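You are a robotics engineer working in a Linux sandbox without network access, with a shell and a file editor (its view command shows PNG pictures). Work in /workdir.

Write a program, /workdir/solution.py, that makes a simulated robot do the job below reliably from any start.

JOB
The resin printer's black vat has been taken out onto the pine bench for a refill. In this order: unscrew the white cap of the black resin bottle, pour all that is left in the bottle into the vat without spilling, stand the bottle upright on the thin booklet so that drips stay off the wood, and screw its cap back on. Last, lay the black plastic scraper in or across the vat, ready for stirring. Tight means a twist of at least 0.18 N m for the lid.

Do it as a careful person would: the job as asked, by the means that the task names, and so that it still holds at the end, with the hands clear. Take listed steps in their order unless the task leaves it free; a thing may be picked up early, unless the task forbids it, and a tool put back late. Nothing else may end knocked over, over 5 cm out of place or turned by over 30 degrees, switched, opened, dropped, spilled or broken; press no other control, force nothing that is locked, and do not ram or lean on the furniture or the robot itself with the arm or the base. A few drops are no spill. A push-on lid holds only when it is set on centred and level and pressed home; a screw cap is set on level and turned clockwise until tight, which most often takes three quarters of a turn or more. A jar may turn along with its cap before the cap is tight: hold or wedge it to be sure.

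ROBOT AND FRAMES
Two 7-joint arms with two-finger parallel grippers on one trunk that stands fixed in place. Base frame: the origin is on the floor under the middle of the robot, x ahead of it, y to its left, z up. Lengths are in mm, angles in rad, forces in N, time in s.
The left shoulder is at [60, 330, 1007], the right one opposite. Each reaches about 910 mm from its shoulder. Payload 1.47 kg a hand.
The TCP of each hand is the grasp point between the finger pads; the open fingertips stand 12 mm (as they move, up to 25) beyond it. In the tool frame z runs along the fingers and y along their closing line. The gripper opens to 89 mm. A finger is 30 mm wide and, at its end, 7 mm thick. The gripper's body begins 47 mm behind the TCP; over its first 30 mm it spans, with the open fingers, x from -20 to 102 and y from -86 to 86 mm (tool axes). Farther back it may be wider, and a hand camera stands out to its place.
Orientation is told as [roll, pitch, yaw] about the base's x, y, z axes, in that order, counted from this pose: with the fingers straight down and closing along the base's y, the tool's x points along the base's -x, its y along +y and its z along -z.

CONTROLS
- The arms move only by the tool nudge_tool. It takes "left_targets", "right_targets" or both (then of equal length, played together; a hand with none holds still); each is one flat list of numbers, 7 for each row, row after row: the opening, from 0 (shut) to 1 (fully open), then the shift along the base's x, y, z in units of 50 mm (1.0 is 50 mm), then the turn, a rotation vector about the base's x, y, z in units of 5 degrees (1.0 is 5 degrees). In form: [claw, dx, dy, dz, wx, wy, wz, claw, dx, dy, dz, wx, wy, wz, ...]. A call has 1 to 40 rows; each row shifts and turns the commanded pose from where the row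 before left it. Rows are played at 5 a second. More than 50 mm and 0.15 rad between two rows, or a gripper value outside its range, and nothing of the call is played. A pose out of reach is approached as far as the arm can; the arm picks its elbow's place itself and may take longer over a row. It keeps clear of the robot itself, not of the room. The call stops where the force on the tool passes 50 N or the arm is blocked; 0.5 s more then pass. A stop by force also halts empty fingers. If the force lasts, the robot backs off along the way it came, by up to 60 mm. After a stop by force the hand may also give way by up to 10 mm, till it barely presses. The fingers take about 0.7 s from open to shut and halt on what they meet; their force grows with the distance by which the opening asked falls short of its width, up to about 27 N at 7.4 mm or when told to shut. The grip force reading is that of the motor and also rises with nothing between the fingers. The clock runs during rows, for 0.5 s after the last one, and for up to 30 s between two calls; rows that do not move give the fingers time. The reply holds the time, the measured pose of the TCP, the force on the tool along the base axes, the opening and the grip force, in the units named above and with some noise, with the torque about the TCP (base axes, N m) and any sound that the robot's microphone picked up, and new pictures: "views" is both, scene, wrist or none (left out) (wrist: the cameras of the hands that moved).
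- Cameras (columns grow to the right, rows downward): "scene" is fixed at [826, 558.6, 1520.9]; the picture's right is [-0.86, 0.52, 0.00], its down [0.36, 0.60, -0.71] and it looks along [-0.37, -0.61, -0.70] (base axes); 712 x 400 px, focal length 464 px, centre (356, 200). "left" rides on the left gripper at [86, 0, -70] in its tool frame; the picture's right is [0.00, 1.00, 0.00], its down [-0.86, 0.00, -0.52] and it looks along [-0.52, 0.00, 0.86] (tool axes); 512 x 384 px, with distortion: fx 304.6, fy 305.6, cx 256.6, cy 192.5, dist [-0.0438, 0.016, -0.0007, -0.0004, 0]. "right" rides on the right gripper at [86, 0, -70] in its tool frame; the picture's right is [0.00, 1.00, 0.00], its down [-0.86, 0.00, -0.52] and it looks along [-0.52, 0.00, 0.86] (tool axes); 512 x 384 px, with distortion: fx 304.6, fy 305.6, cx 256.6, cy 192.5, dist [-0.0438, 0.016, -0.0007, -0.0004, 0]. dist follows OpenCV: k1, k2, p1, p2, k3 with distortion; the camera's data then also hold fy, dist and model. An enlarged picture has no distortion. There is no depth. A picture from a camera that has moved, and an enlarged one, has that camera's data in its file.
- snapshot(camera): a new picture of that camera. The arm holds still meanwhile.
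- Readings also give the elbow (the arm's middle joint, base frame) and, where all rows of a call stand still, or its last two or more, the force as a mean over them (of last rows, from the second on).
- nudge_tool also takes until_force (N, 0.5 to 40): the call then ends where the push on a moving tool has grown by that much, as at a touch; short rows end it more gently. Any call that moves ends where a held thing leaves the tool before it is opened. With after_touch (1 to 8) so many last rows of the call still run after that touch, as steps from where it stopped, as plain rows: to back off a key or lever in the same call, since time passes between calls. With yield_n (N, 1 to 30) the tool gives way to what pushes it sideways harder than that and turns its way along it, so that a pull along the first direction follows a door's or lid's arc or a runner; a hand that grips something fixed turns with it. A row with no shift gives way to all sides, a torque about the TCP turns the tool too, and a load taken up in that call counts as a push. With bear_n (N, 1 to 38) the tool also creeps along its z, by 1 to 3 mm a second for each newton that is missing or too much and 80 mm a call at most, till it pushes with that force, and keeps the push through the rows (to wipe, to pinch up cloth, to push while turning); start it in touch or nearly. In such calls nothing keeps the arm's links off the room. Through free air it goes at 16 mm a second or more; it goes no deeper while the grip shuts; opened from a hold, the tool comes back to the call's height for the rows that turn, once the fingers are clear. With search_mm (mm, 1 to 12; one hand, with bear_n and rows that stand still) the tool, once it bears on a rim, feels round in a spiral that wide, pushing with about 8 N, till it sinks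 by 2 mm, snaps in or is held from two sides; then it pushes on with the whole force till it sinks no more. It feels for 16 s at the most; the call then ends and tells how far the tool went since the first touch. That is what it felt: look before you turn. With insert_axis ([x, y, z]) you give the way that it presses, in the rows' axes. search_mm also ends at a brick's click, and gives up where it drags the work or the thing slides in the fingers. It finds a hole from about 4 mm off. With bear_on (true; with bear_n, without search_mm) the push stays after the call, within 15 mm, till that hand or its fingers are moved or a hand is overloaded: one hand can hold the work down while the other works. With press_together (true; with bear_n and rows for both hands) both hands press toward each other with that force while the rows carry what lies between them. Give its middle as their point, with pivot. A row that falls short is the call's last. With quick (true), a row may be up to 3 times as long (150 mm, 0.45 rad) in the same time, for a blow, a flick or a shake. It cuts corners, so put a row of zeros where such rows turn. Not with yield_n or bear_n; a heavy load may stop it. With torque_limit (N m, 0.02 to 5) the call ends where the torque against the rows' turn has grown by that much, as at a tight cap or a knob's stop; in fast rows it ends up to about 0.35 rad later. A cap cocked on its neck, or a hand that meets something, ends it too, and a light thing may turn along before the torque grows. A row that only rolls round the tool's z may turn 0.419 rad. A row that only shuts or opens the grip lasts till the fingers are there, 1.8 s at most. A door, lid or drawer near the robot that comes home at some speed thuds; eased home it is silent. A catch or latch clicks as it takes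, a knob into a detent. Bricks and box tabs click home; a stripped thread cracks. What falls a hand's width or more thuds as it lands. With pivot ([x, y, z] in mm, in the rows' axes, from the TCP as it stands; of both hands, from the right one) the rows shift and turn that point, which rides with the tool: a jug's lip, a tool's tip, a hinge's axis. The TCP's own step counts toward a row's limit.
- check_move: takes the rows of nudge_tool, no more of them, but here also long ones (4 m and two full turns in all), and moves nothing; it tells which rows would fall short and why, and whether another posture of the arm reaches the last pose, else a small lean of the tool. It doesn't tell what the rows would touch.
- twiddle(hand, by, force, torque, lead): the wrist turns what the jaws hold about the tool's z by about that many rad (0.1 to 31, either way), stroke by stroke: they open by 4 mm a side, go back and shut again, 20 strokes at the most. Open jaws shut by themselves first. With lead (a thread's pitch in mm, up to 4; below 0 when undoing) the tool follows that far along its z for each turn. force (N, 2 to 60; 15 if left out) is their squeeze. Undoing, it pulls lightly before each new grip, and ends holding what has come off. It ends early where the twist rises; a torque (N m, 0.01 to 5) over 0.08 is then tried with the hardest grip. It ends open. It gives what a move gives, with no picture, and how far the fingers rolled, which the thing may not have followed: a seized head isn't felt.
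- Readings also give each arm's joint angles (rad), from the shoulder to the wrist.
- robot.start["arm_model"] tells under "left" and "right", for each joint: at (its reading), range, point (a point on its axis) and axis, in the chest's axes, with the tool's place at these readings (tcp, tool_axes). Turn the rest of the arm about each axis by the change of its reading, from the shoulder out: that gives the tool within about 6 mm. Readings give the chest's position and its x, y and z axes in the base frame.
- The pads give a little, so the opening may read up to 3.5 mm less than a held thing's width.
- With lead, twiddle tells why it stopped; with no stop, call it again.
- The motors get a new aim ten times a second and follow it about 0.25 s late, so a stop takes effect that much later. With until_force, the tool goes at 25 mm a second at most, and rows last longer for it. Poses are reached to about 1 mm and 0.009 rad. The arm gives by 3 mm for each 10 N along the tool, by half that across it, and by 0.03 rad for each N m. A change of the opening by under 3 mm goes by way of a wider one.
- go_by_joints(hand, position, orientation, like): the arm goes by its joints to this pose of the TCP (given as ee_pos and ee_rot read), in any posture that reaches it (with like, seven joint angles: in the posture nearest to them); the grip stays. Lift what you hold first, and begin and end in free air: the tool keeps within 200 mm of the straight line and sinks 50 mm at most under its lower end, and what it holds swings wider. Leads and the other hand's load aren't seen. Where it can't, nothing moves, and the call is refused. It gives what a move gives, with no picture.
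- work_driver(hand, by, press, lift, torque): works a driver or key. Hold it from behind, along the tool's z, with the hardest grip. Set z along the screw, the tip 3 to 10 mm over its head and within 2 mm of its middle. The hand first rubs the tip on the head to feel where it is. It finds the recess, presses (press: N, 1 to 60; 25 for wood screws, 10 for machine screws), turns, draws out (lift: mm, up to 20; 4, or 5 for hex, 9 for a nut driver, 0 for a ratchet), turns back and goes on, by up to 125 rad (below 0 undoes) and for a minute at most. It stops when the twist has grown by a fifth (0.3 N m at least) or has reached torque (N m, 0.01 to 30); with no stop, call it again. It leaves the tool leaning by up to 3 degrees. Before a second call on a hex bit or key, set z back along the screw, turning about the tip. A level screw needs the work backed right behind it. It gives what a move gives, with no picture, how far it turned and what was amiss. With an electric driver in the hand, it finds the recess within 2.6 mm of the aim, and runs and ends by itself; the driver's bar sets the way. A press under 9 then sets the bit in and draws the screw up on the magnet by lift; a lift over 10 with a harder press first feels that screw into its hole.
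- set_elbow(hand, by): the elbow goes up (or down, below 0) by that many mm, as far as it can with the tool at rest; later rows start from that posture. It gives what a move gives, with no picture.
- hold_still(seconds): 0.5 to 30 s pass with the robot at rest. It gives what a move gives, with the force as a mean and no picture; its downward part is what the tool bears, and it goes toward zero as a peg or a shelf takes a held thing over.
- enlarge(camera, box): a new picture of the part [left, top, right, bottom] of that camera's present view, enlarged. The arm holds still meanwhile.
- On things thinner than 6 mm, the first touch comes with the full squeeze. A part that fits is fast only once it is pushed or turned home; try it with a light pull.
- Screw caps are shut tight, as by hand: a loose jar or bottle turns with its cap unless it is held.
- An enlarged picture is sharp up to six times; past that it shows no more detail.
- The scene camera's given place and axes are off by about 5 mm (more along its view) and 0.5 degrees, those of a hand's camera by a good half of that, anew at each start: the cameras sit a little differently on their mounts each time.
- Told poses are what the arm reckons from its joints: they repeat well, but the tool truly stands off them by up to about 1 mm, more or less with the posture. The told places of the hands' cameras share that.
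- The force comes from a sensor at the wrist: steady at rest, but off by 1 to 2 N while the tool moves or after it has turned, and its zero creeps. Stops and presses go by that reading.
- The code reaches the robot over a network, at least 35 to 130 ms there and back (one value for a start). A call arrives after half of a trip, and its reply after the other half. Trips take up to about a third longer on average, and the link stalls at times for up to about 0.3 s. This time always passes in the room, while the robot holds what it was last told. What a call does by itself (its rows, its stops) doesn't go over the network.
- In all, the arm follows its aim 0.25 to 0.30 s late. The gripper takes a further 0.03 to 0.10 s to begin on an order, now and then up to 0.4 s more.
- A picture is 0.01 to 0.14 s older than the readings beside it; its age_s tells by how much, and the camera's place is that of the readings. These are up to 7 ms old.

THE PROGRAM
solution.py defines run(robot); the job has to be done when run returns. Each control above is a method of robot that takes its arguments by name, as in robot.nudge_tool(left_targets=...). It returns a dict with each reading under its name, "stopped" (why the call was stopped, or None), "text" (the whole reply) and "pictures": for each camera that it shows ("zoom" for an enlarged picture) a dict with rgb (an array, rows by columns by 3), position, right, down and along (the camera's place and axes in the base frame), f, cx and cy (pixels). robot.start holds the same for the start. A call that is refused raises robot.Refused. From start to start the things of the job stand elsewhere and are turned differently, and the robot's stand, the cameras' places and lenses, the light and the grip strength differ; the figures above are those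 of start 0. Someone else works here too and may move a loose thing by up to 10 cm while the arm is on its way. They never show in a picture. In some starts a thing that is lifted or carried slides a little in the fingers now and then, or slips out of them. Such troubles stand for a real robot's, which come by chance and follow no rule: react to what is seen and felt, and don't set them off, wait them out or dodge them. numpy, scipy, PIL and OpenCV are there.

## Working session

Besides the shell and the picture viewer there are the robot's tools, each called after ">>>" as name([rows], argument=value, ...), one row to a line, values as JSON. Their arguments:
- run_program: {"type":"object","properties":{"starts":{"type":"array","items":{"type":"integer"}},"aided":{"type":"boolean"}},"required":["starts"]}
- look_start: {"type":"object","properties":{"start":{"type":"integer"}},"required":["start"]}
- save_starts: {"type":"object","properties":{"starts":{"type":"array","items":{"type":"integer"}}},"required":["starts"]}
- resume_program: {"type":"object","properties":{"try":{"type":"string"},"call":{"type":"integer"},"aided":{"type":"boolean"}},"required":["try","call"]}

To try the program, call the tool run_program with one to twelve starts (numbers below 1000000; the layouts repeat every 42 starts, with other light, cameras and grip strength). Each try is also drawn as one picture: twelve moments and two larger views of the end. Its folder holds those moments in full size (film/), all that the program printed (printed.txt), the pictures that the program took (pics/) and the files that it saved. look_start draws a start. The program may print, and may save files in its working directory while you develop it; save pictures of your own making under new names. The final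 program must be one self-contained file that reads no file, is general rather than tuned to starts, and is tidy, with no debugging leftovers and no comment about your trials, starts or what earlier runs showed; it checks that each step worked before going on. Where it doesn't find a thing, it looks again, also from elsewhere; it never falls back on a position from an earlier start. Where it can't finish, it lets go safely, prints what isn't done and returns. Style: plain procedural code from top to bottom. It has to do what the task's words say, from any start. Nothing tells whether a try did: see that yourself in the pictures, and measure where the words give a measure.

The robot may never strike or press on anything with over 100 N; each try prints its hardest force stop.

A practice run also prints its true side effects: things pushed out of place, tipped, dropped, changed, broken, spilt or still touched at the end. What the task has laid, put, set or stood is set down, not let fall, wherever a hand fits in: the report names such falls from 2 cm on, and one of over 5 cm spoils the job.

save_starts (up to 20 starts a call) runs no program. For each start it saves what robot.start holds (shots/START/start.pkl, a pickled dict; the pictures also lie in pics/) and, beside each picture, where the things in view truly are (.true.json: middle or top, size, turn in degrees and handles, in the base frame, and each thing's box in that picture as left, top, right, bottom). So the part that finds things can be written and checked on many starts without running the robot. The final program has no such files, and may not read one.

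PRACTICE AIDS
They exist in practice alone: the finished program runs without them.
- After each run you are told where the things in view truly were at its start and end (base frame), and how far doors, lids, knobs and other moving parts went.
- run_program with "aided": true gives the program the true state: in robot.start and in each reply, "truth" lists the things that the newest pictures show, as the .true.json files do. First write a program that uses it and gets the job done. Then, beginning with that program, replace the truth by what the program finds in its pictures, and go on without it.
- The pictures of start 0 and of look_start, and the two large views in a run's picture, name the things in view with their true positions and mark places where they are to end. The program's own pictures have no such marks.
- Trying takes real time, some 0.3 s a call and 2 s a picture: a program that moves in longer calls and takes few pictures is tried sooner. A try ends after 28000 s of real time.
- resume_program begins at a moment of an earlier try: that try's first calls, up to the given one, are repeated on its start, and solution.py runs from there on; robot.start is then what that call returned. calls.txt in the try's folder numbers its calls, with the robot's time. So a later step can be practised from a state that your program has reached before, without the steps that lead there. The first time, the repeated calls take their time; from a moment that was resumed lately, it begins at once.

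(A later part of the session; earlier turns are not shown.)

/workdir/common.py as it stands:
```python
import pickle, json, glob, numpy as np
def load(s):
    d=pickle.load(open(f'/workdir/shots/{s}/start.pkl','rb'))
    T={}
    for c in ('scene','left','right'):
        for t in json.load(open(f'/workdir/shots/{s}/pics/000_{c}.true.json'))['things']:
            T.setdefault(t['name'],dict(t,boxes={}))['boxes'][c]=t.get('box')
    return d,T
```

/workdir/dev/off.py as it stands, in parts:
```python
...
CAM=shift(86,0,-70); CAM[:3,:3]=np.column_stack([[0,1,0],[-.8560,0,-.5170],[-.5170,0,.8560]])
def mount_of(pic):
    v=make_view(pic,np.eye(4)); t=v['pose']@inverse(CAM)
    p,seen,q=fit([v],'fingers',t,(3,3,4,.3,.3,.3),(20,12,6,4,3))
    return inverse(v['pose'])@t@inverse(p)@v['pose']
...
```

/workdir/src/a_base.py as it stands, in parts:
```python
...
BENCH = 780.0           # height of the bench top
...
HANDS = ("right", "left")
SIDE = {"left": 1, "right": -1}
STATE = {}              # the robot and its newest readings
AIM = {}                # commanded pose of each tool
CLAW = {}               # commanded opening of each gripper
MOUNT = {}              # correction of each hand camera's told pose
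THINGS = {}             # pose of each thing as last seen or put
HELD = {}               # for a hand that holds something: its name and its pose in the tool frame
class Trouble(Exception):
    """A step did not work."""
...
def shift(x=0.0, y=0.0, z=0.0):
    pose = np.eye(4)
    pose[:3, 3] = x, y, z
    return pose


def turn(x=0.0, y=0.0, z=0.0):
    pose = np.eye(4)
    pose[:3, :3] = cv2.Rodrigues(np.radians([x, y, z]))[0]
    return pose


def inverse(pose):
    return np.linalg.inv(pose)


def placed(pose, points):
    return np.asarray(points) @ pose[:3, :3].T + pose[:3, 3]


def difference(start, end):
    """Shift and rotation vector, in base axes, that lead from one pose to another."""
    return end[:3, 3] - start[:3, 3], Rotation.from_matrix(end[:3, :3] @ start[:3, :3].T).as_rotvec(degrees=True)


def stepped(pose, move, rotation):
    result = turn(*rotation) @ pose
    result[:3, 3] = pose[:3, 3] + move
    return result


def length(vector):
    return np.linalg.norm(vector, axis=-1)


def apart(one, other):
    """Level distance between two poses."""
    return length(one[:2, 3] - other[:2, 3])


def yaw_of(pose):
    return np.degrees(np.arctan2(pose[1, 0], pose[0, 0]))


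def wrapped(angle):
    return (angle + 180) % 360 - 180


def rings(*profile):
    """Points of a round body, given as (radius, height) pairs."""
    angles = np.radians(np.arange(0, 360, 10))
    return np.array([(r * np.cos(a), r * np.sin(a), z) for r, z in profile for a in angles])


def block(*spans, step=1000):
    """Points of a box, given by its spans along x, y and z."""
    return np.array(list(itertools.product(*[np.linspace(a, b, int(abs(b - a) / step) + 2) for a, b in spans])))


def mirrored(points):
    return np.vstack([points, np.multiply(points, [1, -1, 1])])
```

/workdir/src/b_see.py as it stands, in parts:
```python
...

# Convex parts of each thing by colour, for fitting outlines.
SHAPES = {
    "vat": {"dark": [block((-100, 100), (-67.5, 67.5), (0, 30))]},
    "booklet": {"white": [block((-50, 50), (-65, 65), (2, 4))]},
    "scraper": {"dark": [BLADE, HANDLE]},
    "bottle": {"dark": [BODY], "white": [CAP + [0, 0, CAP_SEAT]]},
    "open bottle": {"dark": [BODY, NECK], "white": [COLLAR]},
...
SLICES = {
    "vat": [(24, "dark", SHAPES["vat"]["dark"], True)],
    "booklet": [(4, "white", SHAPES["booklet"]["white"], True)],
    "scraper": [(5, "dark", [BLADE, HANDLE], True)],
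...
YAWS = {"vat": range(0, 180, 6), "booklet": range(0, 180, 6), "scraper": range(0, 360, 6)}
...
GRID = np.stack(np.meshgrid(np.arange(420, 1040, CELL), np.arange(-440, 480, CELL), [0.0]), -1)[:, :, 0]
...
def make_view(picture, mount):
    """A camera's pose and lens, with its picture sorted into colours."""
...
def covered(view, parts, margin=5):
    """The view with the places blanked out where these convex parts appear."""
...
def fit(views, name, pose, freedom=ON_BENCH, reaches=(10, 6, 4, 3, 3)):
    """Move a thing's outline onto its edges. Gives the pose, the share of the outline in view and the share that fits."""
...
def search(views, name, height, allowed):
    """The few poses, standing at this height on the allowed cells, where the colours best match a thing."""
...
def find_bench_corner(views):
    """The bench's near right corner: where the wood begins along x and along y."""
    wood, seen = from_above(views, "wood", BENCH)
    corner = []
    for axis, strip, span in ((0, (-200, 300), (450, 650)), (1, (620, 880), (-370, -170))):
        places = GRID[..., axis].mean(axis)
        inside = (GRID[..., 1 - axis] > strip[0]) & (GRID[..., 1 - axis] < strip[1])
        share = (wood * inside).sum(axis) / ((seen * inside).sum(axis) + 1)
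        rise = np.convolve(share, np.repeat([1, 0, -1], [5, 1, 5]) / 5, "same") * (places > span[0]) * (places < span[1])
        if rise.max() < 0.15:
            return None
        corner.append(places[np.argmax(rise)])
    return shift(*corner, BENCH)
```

```bash
cd /workdir && python3 - <<'E'
import re
s=open('src/b_see.py').read()
a=s.index('BLADE ='); b=s.index('# Convex parts of each')
s=s[:a]+'''BLADE = mirrored([(-80, 45, 0), (-80, 45, 1), (7, 13, 0), (7, 13, 5)])
HANDLE = np.vstack([block((7, 80), (-12, 12), (3, 9)), block((9, 78), (-9, 9), (0, 12))])
BODY = rings((35, 0), (35.3, 4), (35.3, 106), (33, 112), (14, 136))
NECK = rings((15, 138), (15, 157.5))
COLLAR = rings((18.2, 139.7), (18.2, 141.2))
CAP = rings((18, 0), (18, 15), (17, 16))
VAT = np.vstack([rings((9.5, 0))[::3] + corner for corner in
                 np.vstack([block((-90.5, 90.5), (-58, 58), (30, 30)), block((-84.5, 84.5), (-52, 52), (0, 0))])])
BOOKLET = block((-50, 50), (-65, 65), (2, 4))
PAD = np.vstack([block((-15, 15), (44.4, 51.4), (-30, 10.5)), block((-13, 13), (44.4, 47), (12, 12)),
                 block((-15, 15), (53, 53), (-30, -30))])

'''+s[b:]
s=s.replace('[block((-100, 100), (-67.5, 67.5), (0, 30))]','[VAT]').replace('[block((-50, 50), (-65, 65), (2, 4))]}','[BOOKLET]}').replace('SHAPES["vat"]["dark"]','[VAT]').replace('SHAPES["booklet"]["white"]','[BOOKLET]')
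open('src/b_see.py','w').write(s)
s=open('src/a_base.py').read()
s=s.replace('AIM = {}                # commanded pose of each tool\n','')
open('src/a_base.py','w').write(s)
E
cat > src/c_arm.py <<'E'
# ---------------------------------------------------------------- the arms and the room they need

# Boxes (spans along x, y, z and a rounding radius) that stand for each thing. The bench's frame is at its near right
# corner; its boxes are the machines at the back with their dial and door handle, the cards, the clear box and the
# next table.
BULK = {
    "bench": [((388, 800), (170, 950), (0, 620), 0), ((378, 400), (400, 444), (40, 90), 0),
              ((365, 400), (172, 196), (230, 370), 0), ((100, 275), (585, 705), (0, 29), 0),
              ((120, 370), (755, 940), (0, 200), 0), ((-50, 800), (-900, -170), (-700, 100), 0)],
    "vat": [((-100, -92), (-67, 67), (0, 30), 0), ((92, 100), (-67, 67), (0, 30), 0),
            ((-100, 100), (-67, -60), (0, 30), 0), ((-100, 100), (60, 67), (0, 30), 0),
            ((-100, 100), (-67, 67), (-20, -10), 0)],
    "booklet": [((-50, 50), (-65, 65), (0, 4), 0)],
    "scraper": [((-80, -40), (-45, 45), (0, 4), 0), ((-40, 7), (-30, 30), (0, 6), 0), ((7, 80), (-12, 12), (0, 12), 0)],
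    "bottle": [((0, 0), (0, 0), (0, 125), 36), ((0, 0), (0, 0), (0, 164), 19)],
    "cap": [((0, 0), (0, 0), (0, 16), 18)],
}
SURFACE = {"bottle": rings((36, 0), (36, 30), (36, 110), (18, 160))[::3], "cap": CAP[::3],
           "scraper": mirrored([(x, w, 0) for x, w in zip(range(-80, 81, 20), (45, 38, 30, 23, 15, 12, 12, 12, 12))])}
GRIPPER_BODY = np.vstack([block((-26, 26), (-52, 52), (-90, -47), step=30), block((-58, -35), (-22, 22), (-120, -84)),
                          block((-38, 38), (-52, 52), (-150, -110), step=45), block((72, 107), (-15, 15), (-102, -68))])
GRIPPER_BALLS = np.array([(0, 0, -80, 48), (0, 55, -65, 32), (0, -55, -65, 32), (0, 42, -5, 24), (0, -42, -5, 24),
                          (88, 0, -85, 28), (50, 0, -100, 30), (-42, 0, -100, 28), (0, 0, -125, 50),
                          (0, 0, -165, 42), (0, 0, -205, 42), (0, 0, -245, 42)], float)
CAMERA = shift(86, 0, -70) @ turn(y=-31.13) @ turn(z=90)
JOINT_STIFFNESS = np.array([700, 700, 700, 900, 700, 900, 500]) * 1000.0    # N mm per rad
STRETCH = 642.0         # farthest that the wrist is asked to go from the shoulder


def tool(hand):
    pose = shift(*STATE[hand + "_ee_pos"])
    pose[:3, :3] = Rotation.from_euler("xyz", STATE[hand + "_ee_rot"]).as_matrix()
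    return pose @ turn(y=180)


def joints(hand):
    return np.array(STATE[hand + "_joint angles"], float)


def width(hand):
    return STATE[hand + "_gripper_width"]


def shoulder(hand):
    return np.add(STATE["arm_model"][hand]["point"][0], STATE["chest position"])


def pointing(heading, tilt):
    """Tool orientation: leaning from straight down toward a heading, with the camera on the far or upper side."""
    return turn(z=heading) @ turn(y=-tilt) @ turn(x=180)


def heading_of(pose):
    return np.degrees(np.arctan2(pose[0, 1], -pose[1, 1]))


def bearing(hand, pose):
    x, y, _ = pose[:3, 3] - shoulder(hand)
    return np.degrees(np.arctan2(y, x))


def stretch(hand, pose):
    """Distance from shoulder to wrist that a tool pose needs."""
    x, y, z = placed(inverse(pose), shoulder(hand))
    return np.hypot(z + 247, np.hypot(x, y) - 76)


def fingertip(gap):
    """How far the fingertips stand beyond the TCP at an opening."""
    return np.interp(gap, [0, 36, 60, 75, 89], [25, 23.5, 20, 16.5, 12])


def finger_parts(gap):
    side = [block((-15, 15), (0, 8), (-42, 0), step=25), block((-10, 10), (5, 16), (-55, -18)),
            block((-10, 10), (15, 48), (-90, -62))]
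    return [(part + [0, gap / 2, fingertip(gap)]) * [1, sign, 1] for part in side for sign in (1, -1)]


def chain(hand, angles):
    """Tool pose, joint points and joint axes at these joint angles."""
    model = STATE["arm_model"][hand]
    rotation, offset, points, axes = np.eye(3), np.array(STATE["chest position"], float), [], []
    for point, axis, change in zip(np.array(model["point"]), np.array(model["axis"]), angles - model["at"]):
        points.append(rotation @ point + offset)
        axes.append(rotation @ axis)
        rotation = rotation @ cv2.Rodrigues(axis * change)[0]
        offset = points[-1] - rotation @ point
    pose = shift(*(rotation @ model["tcp"] + offset))
    pose[:3, :3] = rotation @ np.transpose(model["tool_axes"])
    return pose, np.array(points), np.array(axes)


def jacobian(pose, points, axes):
    return np.vstack([np.cross(axes, pose[:3, 3] - points).T, axes.T])


def solve(hand, goal, angles, rounds=25):
    """Joint angles for a tool pose, found from a first guess, and whether they reach it."""
    low, high = np.transpose(STATE["arm_model"][hand]["range"])
    scale = np.repeat([1 / 300, 1], 3)
    for _ in range(rounds):
        links = chain(hand, angles)
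        move, rotation = difference(links[0], goal)
        error = np.r_[move, np.radians(rotation)] * scale
        if length(error) < 0.003:
            return angles, True
        slopes = jacobian(*links) * scale[:, None]
        step = slopes.T @ np.linalg.solve(slopes @ slopes.T + 0.002 * np.eye(6), error)
        angles = np.clip(angles + step * min(1, 0.4 / abs(step).max()), low + 0.1, high - 0.1)
    return angles, False


def arm_balls(hand, angles):
    """Balls (x, y, z, radius) that enclose forearm, wrist and gripper, in that order."""
    pose, points, axes = chain(hand, angles)
    arm = [(*(points[5] - back * axes[4] - aside * axes[5]), radius) for back, aside, radius in
           ((345, 0, 52), (290, 0, 50), (235, 0, 50), (180, 0, 50), (120, 25, 48), (60, 45, 45), (0, 45, 50), (0, 0, 52))]
    return np.vstack([arm, np.column_stack([placed(pose, GRIPPER_BALLS[:, :3]), GRIPPER_BALLS[:, 3]])[::-1]])


def distance_to(things, points, level=False):
    """Distance from each point to the nearest of these things; if level, as seen from above."""
    nearest = np.full(len(points), 999.0)
    for name, pose in things.items():
        local = placed(inverse(pose), points)
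        for *spans, radius in BULK[name]:
            low, high = np.transpose(spans)
            out = np.maximum(np.maximum(low - local, local - high), 0)
            nearest = np.minimum(nearest, np.hypot(np.maximum(length(out[:, :2]) - radius, 0), out[:, 2] * (not level)))
    return nearest


def without(things, *names):
    return {name: pose for name, pose in things.items() if name not in names}


def other(hand):
    return "left" if hand == "right" else "right"


def gripper_room(pose, gap, things):
    return distance_to(things, placed(pose, np.vstack([GRIPPER_BODY, *finger_parts(gap)]))).min()


def arm_room(hand, angles, things):
    """Free space round forearm and wrist, less a margin for the elbow's own choice."""
    balls = arm_balls(hand, angles)[:11]
    return (np.minimum(distance_to(things, balls[:, :3]), balls[:, 2] - BENCH) - balls[:, 3]).min() - 10


def room_between_arms(hand, angles):
    mine, theirs = arm_balls(hand, angles), arm_balls(other(hand), joints(other(hand)))
    return (length(mine[:, None, :3] - theirs[:, :3]) - mine[:, None, 3] - theirs[:, 3]).min()


def posture(hand, pose, gap, things):
    """Joint angles with which a hand reaches a pose from above without touching these things, or None."""
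    toward = bearing(hand, pose)
    aside = wrapped(heading_of(pose) - toward)
    if abs(aside) > 125 or stretch(hand, pose) > STRETCH or gripper_room(pose, gap, things) < 5:
        return None
    guess = np.array([-SIDE[hand] * np.radians(toward), 0.6, 0, 1.5, 0, 0.9, SIDE[hand] * np.radians(aside)])
    angles, reached = solve(hand, pose, guess)
    return angles if reached and arm_room(hand, angles, things) > 5 else None


def on_bench(pose, margin):
    x, y, _ = pose[:3, 3] - THINGS["bench"][:3, 3]
    return min(x, y) >= margin


# ---------------------------------------------------------------- moving

def call(control, **arguments):
    reply = getattr(STATE["robot"], control)(**arguments)
    STATE.update(reply)
    return reply


def holding(hand, name):
    return hand in HELD and HELD[hand]["name"] == name


def follow_held():
    """Move the record of held things along with the hands, and notice when one is gone."""
    for hand, held in list(HELD.items()):
        if abs(width(hand) - held["width"]) > 6:
            del HELD[hand]
            raise Trouble(f"the {held['name']} slipped out of the {hand} hand")
        THINGS[held["name"]] = tool(hand) @ held["pose"]


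def play(hand, poses, start=None, **options):
    """Take the tool through poses, one row each. A tool under load needs its commanded pose as the start."""
    rows = []
    for before, after in zip([tool(hand) if start is None else start, *poses], poses):
        move, rotation = difference(before, after)
        rows.append([CLAW[hand], *(move / 50), *(rotation / 5)])
    stopped = None
    while rows and not stopped:
        stopped = call("nudge_tool", **{hand + "_targets": np.ravel(rows[:40]).tolist()}, **options)["stopped"]
        rows = rows[40:]
        follow_held()
    return stopped


def line(start, end, stride=25, swing=6):
    """Poses from one to another, at most stride mm and swing degrees apart."""
    move, rotation = difference(start, end)
    count = int(max(length(move) / stride, length(rotation) / swing)) + 1
    return [stepped(start, move * k / count, rotation * k / count) for k in range(1, count + 1)]


def route(corners, stride=25, swing=6):
    return [pose for start, end in zip(corners, corners[1:]) for pose in line(start, end, stride, swing)]


def glide(hand, *corners, stride=25):
    """Move through free air along straight lines, and make sure of the arrival."""
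    stopped = play(hand, route([tool(hand), *corners], stride) + [corners[-1]] * 2)
    move, rotation = difference(tool(hand), corners[-1])
    if stopped or length(move) > 8 or length(rotation) > 4:
        raise Trouble(f"the {hand} hand did not arrive ({stopped or 'out of reach'})")


def feel(hand, goal, force=3.0, stride=2):
    """Move slowly toward a pose and end at a touch. Tells whether there was one."""
    return bool(play(hand, line(tool(hand), goal, stride), until_force=force))


def claw(hand, gap):
    CLAW[hand] = min(gap / 89, 1.0)
    play(hand, [tool(hand)] * 3)


def raised(hand, pose, height, back=0):
    """A pose lifted to a height and drawn toward the shoulder, by at least as much as its reach needs."""
    inward = turn(z=bearing(hand, pose))[:3, 0] * -1
    pose = shift(*(inward * back + [0, 0, height - pose[2, 3]])) @ pose
    for _ in range(40):
        if stretch(hand, pose) > STRETCH + 1:
            pose = shift(*(inward * 3)) @ pose
    return pose


def room_along(hand, poses):
    """Free space round arm, gripper and load at each pose of a way."""
    things = without(THINGS, HELD[hand]["name"]) if hand in HELD else THINGS
    angles, rooms = joints(hand), []
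    for pose in poses:
        angles = solve(hand, pose, angles, 4)[0]
        room = [gripper_room(pose, 89 * CLAW[hand], things), arm_room(hand, angles, things) + 5,
                room_between_arms(hand, angles)]
        if hand in HELD:
            room.append(distance_to(things, placed(pose @ HELD[hand]["pose"], SURFACE[HELD[hand]["name"]])).min())
        rooms.append(min(room))
    return np.array(rooms)


def travel(hand, goal):
    """Go to a pose by the lowest way that is clear of everything."""
    start, ways = tool(hand), []
    level = max(start[2, 3], goal[2, 3])
    for lift, back in [(None, 0), *itertools.product((0, 15, 35, 70, 120, 180), (0, 70))]:
        over = [] if lift is None else [raised(hand, pose, level + lift, back) for pose in (start, goal)]
        rooms = room_along(hand, [start] + route([start, *over, goal], 20, 10))
        ways.append((rooms.min(), over))
        if rooms.min() >= min(14, rooms[0] - 1, rooms[-1] - 1) and rooms[1:].min() > 0:
            break
    room, over = max(ways[::-1], key=lambda way: way[0])
    if room <= 0 < rooms[0]:
        raise Trouble(f"no clear way for the {hand} hand")
    glide(hand, *over, goal, stride=15 if hand in HELD else 30)


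def change_posture(hand, pose, wrist_up):
    """High over the bench, go by the joints into the posture for side grips (wrist up) or for grips from above."""
    like = [-SIDE[hand] * np.radians(bearing(hand, pose)), 0, 0, 1.8, *((2.6, 0.9, -2.7) if wrist_up else (0, 0.7, 0))]
    orientation = Rotation.from_matrix((pose @ turn(y=180))[:3, :3]).as_euler("xyz")
    call("go_by_joints", hand=hand, position=pose[:3, 3].tolist(), orientation=orientation.tolist(),
         like=[float(angle) for angle in like])


def wrist_is_up(hand):
    return abs(joints(hand)[6]) > 1.6 and tool(hand)[2, 2] > -0.35


def vantage(hand, number=0):
    """Poses from which a hand's camera overlooks the bench. A hand rests at the first."""
    x, y, z, heading, tilt = ((520, 220, 1130, 15, 46), (680, 70, 1150, 55, 48),
                              (550, 30, 1150, 25, 38), (690, 250, 1120, 25, 36))[number]
    return shift(x, y * SIDE[hand], z) @ pointing(-heading * SIDE[hand], tilt)


def side_ready():
    return shift(560, -200, 1120) @ pointing(28, 80)


def go_home(hand):
    """Bring an empty hand to its resting pose, in its usual posture."""
    if wrist_is_up(hand):
        travel(hand, side_ready())
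    elif length(difference(tool(hand), vantage(hand))[0]) > 10:
        travel(hand, vantage(hand))
    else:
        return
    change_posture(hand, vantage(hand), False)


E
cat > src/d_look.py <<'E'
# ---------------------------------------------------------------- looking for things

def looks_of(name):
    return "open bottle" if name == "bottle" and "cap" in THINGS else name


def parts_of(names):
    return [placed(THINGS[name], part) for name in names if name in THINGS
            for parts in SHAPES[looks_of(name)].values() for part in parts]


def look(hand):
    """A new view from a hand's camera, with its own fingers and the other arm blanked out."""
    view = make_view(call("snapshot", camera=hand)["pictures"][hand], MOUNT[hand])
    disc = rings((1.1, 0))[::3] @ view["pose"][:3, :3].T
    balls = [ball[:3] + ball[3] * disc for ball in arm_balls(other(hand), joints(other(hand)))]
    fingers = [placed(tool(hand), part) for part in finger_parts(width(hand))]
    return covered(covered(view, balls + [np.vstack(fingers[2::2]), np.vstack(fingers[3::2])]), fingers[:2], 2)


def calibrate(hand, pictures):
    """Find how a camera sits on its mount from where the open fingers appear in a few of its pictures."""
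    view = make_view(dict(pictures[-1], rgb=np.max([picture["rgb"] for picture in pictures], 0)), np.eye(4))
    told = tool(hand)
    found, _, fitting = fit([view], "fingers", told, (3, 3, 4, 0.3, 0.3, 0.3), (22, 14, 8, 4, 3))
    MOUNT[hand] = inverse(view["pose"]) @ told @ inverse(found) @ view["pose"]
    return fitting > 0.5


def ground(pose):
    """Height of what a thing at this place stands on."""
    under = {name: THINGS[name] for name in ("booklet", "vat") if name in THINGS}
    return BENCH + 4 * (distance_to(under, pose[None, :3, 3], level=True)[0] == 0)


def locate(name, views, within=150):
    """Find a standing thing in these views, near where it was if that is known. Tells whether it was found."""
    confusing = {"vat": ["bottle"], "booklet": ["bottle"], "scraper": ["bottle", "vat"], "cap": ["bottle", "booklet"]}
    hiding = confusing.get(name, []) + [held["name"] for held in HELD.values() if held["name"] != name]
    views = [covered(view, parts_of(hiding), 3) for view in views]
    x, y, _ = np.moveaxis(GRID - THINGS["bench"][:3, 3], -1, 0)
    allowed = (x > 0) & (x < 400) & (y > 0) & (y < 720)
    if name in THINGS:
        allowed &= length(GRID[..., :2] - THINGS[name][:2, 3]) < within
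    found = []
    for score, pose in search(views, looks_of(name), BENCH, allowed):
        if name == "bottle":
            pose[2, 3] = ground(pose)
        pose, seen, fitting = fit(views, looks_of(name), pose)
        if seen > 0.45 and fitting > 0.4:
            found.append((score * fitting, pose))
    if found:
        THINGS[name] = max(found, key=lambda item: item[0])[1]
    return bool(found)


def find(*names):
    """Locate things with both cameras as they stand, then from other places with an empty hand."""
    views = [look(hand) for hand in HANDS]
    missing = [name for name in names if not locate(name, views, 1000)]
    for number, hand in itertools.product(range(4), HANDS[::-1]):
        if missing and hand not in HELD:
            for idle in HANDS:
                if idle not in HELD:
                    go_home(idle)
            travel(hand, vantage(hand, number))
            views = [look(hand) for hand in HANDS]
            missing = [name for name in missing if not locate(name, views, 1000)]
    if missing:
        raise Trouble(f"the {missing[0]} was not found")


def has_moved(name, before, tolerance):
    half_turn = 180 if name == "scraper" else 90
    turned = (yaw_of(THINGS[name]) - yaw_of(before) + half_turn) % (2 * half_turn) - half_turn
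    return apart(THINGS[name], before) > tolerance or (name in YAWS and abs(turned) > tolerance)


def still_there(name, views, tolerance):
    """Whether a thing's outline lies where it is thought to be; if so, its pose is refined."""
    before = THINGS[name]
    views = [covered(view, parts_of([held["name"] for held in HELD.values()]), 3) for view in views]
    THINGS[name], seen, fitting = fit(views, looks_of(name), before, reaches=(16, 10, 6, 4, 3))
    if seen > 0.15 and fitting > 0.35 and not has_moved(name, before, tolerance):
        return True
    THINGS[name] = before
    return False


def look_at_load(hand):
    """Measure how a held thing sits in the fingers."""
    held = HELD[hand]
    freedom = {"bottle": (6, 6, 10, 3, 3, 0), "cap": (3, 3, 1, 0, 0, 0), "scraper": (8, 3, 3, 1, 6, 3)}[held["name"]]
    pose, seen, fitting = fit([look(hand)], looks_of(held["name"]), tool(hand) @ held["pose"], freedom,
                              (24, 14, 8, 4, 3) if held["name"] == "bottle" else (10, 6, 4, 3))
    if seen > 0.2 and fitting > 0.3:
        held["pose"] = inverse(tool(hand)) @ pose
        THINGS[held["name"]] = pose


def survey(start_pictures):
    """Raise both hands over the bench, calibrate their cameras and find everything."""
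    for hand in HANDS:
        change_posture(hand, vantage(hand), False)
        claw(hand, 89)
    views = []
    for hand in HANDS:
        pictures = [start_pictures[hand]]
        for number in (2, 0, 3, 0):
            glide(hand, vantage(hand, number), stride=35)
            pictures.append(call("snapshot", camera=hand)["pictures"][hand])
            if number == 0 and calibrate(hand, pictures):
                break
        else:
            raise Trouble(f"the {hand} camera does not show its fingers")
        fingers = [placed(inverse(CAMERA), part) for part in finger_parts(89)]
        for picture in pictures[1:]:
            view = make_view(picture, MOUNT[hand])
            views.append(covered(view, [placed(view["pose"] @ inverse(MOUNT[hand]), part) for part in fingers]))
    THINGS["bench"] = find_bench_corner(views)
    missing = [name for name in ("bottle", "vat", "booklet", "scraper") if not locate(name, views)]
    if missing:
        find(*missing)


E
python3 - <<'E'
s=open('/workdir/src/b_see.py').read()
s=s.replace('''            return None
        corner''','''            raise Trouble("the edge of the bench was not found")
        corner''')
open('/workdir/src/b_see.py','w').write(s)
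E
cat > /tmp/a.py <<'E'
exec(open('/workdir/dev/off.py').read())
print(CAMERA-CAM)
for s in range(30):
    d,T=load(s); STATE.update(d); THINGS.clear(); views=[]
    for h in HANDS:
        v=make_view(d['pictures'][h],mount_of(d['pictures'][h])); f=[placed(tool(h),p) for p in finger_parts(89)]; views.append(covered(v,f+[np.vstack(f[2::2]),np.vstack(f[3::2])]))
    t=time.time()
    try: THINGS['bench']=find_bench_corner(views)
    except Trouble: print(s,'no bench'); continue
    o=f"{s} {THINGS['bench'][:2,3]}"
    for n,tn in(('bottle','resin bottle'),('vat','resin vat'),('booklet','booklet'),('scraper','plastic scraper')):
        if locate(n,views): o+=f" | {n[:4]} {length(THINGS[n][:2,3]-T[tn]['centre'][:2]):.0f}"+(f" {wrapped(yaw_of(THINGS[n])-T[tn]['yaw']):.0f}" if n!='bottle' else '')
        else: o+=f' | {n[:4]} --'
    print(o,round(time.time()-t,1))
E
python3 /tmp/a.py
```

```text
[[ 0.  0.  0.  0.]
 [ 0.  0.  0.  0.]
 [ 0.  0. -0.  0.]
 [ 0.  0.  0.  0.]]
0 [ 537. -275.] | bott -- | vat 7 -0 | book 3 -0 | scra 4 -2 1.4
1 [ 534. -224.] | bott -- | vat 4 -1 | book 6 -180 | scra 8 0 1.3
2 [ 489. -275.] | bott 1 | vat 4 0 | book 2 -180 | scra 2 0 1.4
3 [ 489. -323.] | bott 2 | vat 3 0 | book 1 -0 | scra 2 -1 1.4
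4 [ 534. -275.] | bott -- | vat 7 -0 | book 3 -180 | scra 1 0 1.4
5 [ 534. -275.] | bott -- | vat 4 -2 | book 3 -179 | scra 7 -0 1.4
6 [ 534. -269.] | bott -- | vat 8 0 | book 4 -180 | scra 10 1 1.5
7 [ 534. -272.] | bott -- | vat 5 -0 | book 1 -1 | scra 3 0 1.5
8 [ 540. -275.] | bott -- | vat 5 0 | book 2 0 | scra 3 -0 1.5
9 [ 537. -224.] | bott 6 | vat 4 0 | book 4 0 | scra 8 1 1.5
10 [ 582. -323.] | bott -- | vat 5 -0 | book 5 -180 | scra 7 -1 1.5
11 [ 534. -275.] | bott -- | vat 7 0 | book 3 -0 | scra 5 1 1.5
12 [ 489. -224.] | bott -- | vat 5 -178 | book 1 -180 | scra 1 1 1.7
13 [ 489. -320.] | bott -- | vat 5 0 | book 2 -0 | scra 4 1 1.6
14 [ 534. -272.] | bott -- | vat 4 -1 | book 1 0 | scra 3 0 2.6
15 [ 534. -275.] | bott -- | vat 6 0 | book 3 0 | scra 10 -1 1.7
16 [ 534. -326.] | bott -- | vat 6 0 | book 2 180 | scra 1 -0 2.5
17 [ 534. -275.] | bott -- | vat 5 0 | book 3 -1 | scra 4 -1 1.7
18 [ 489. -278.] | bott -- | vat 5 -179 | book 3 -0 | scra 4 0 2.0
19 [ 540. -326.] | bott -- | vat 2 0 | book 5 0 | scra 4 0 1.6
20 [ 486. -323.] | bott -- | vat 6 0 | book 1 -180 | scra 4 -0 1.7
21 [ 489. -224.] | bott 2 | vat 6 0 | book 2 -180 | scra 2 0 1.6
22 [ 537. -221.] | bott -- | vat 3 -0 | book 3 180 | scra 2 -1 1.7
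23 [ 537. -272.] | bott 8 | vat 3 0 | book 5 1 | scra 5 -2 1.6
24 [ 540. -278.] | bott -- | vat 1 -0 | book 5 179 | scra 4 -1 1.7
25 [ 537. -272.] | bott 3 | vat 4 -0 | book 1 180 | scra 1 -1 1.6
26 [ 537. -326.] | bott -- | vat 7 -0 | book 4 0 | scra 5 -1 1.5
27 [ 489. -326.] | bott 2 | vat 4 -0 | book 1 -1 | scra 2 0 1.8
28 [ 582. -227.] | bott 2 | vat 7 0 | book 5 0 | scra 3 -0 1.5
29 [ 492. -272.] | bott 1 | vat 3 180 | book 1 180 | scra 2 1 1.5
```

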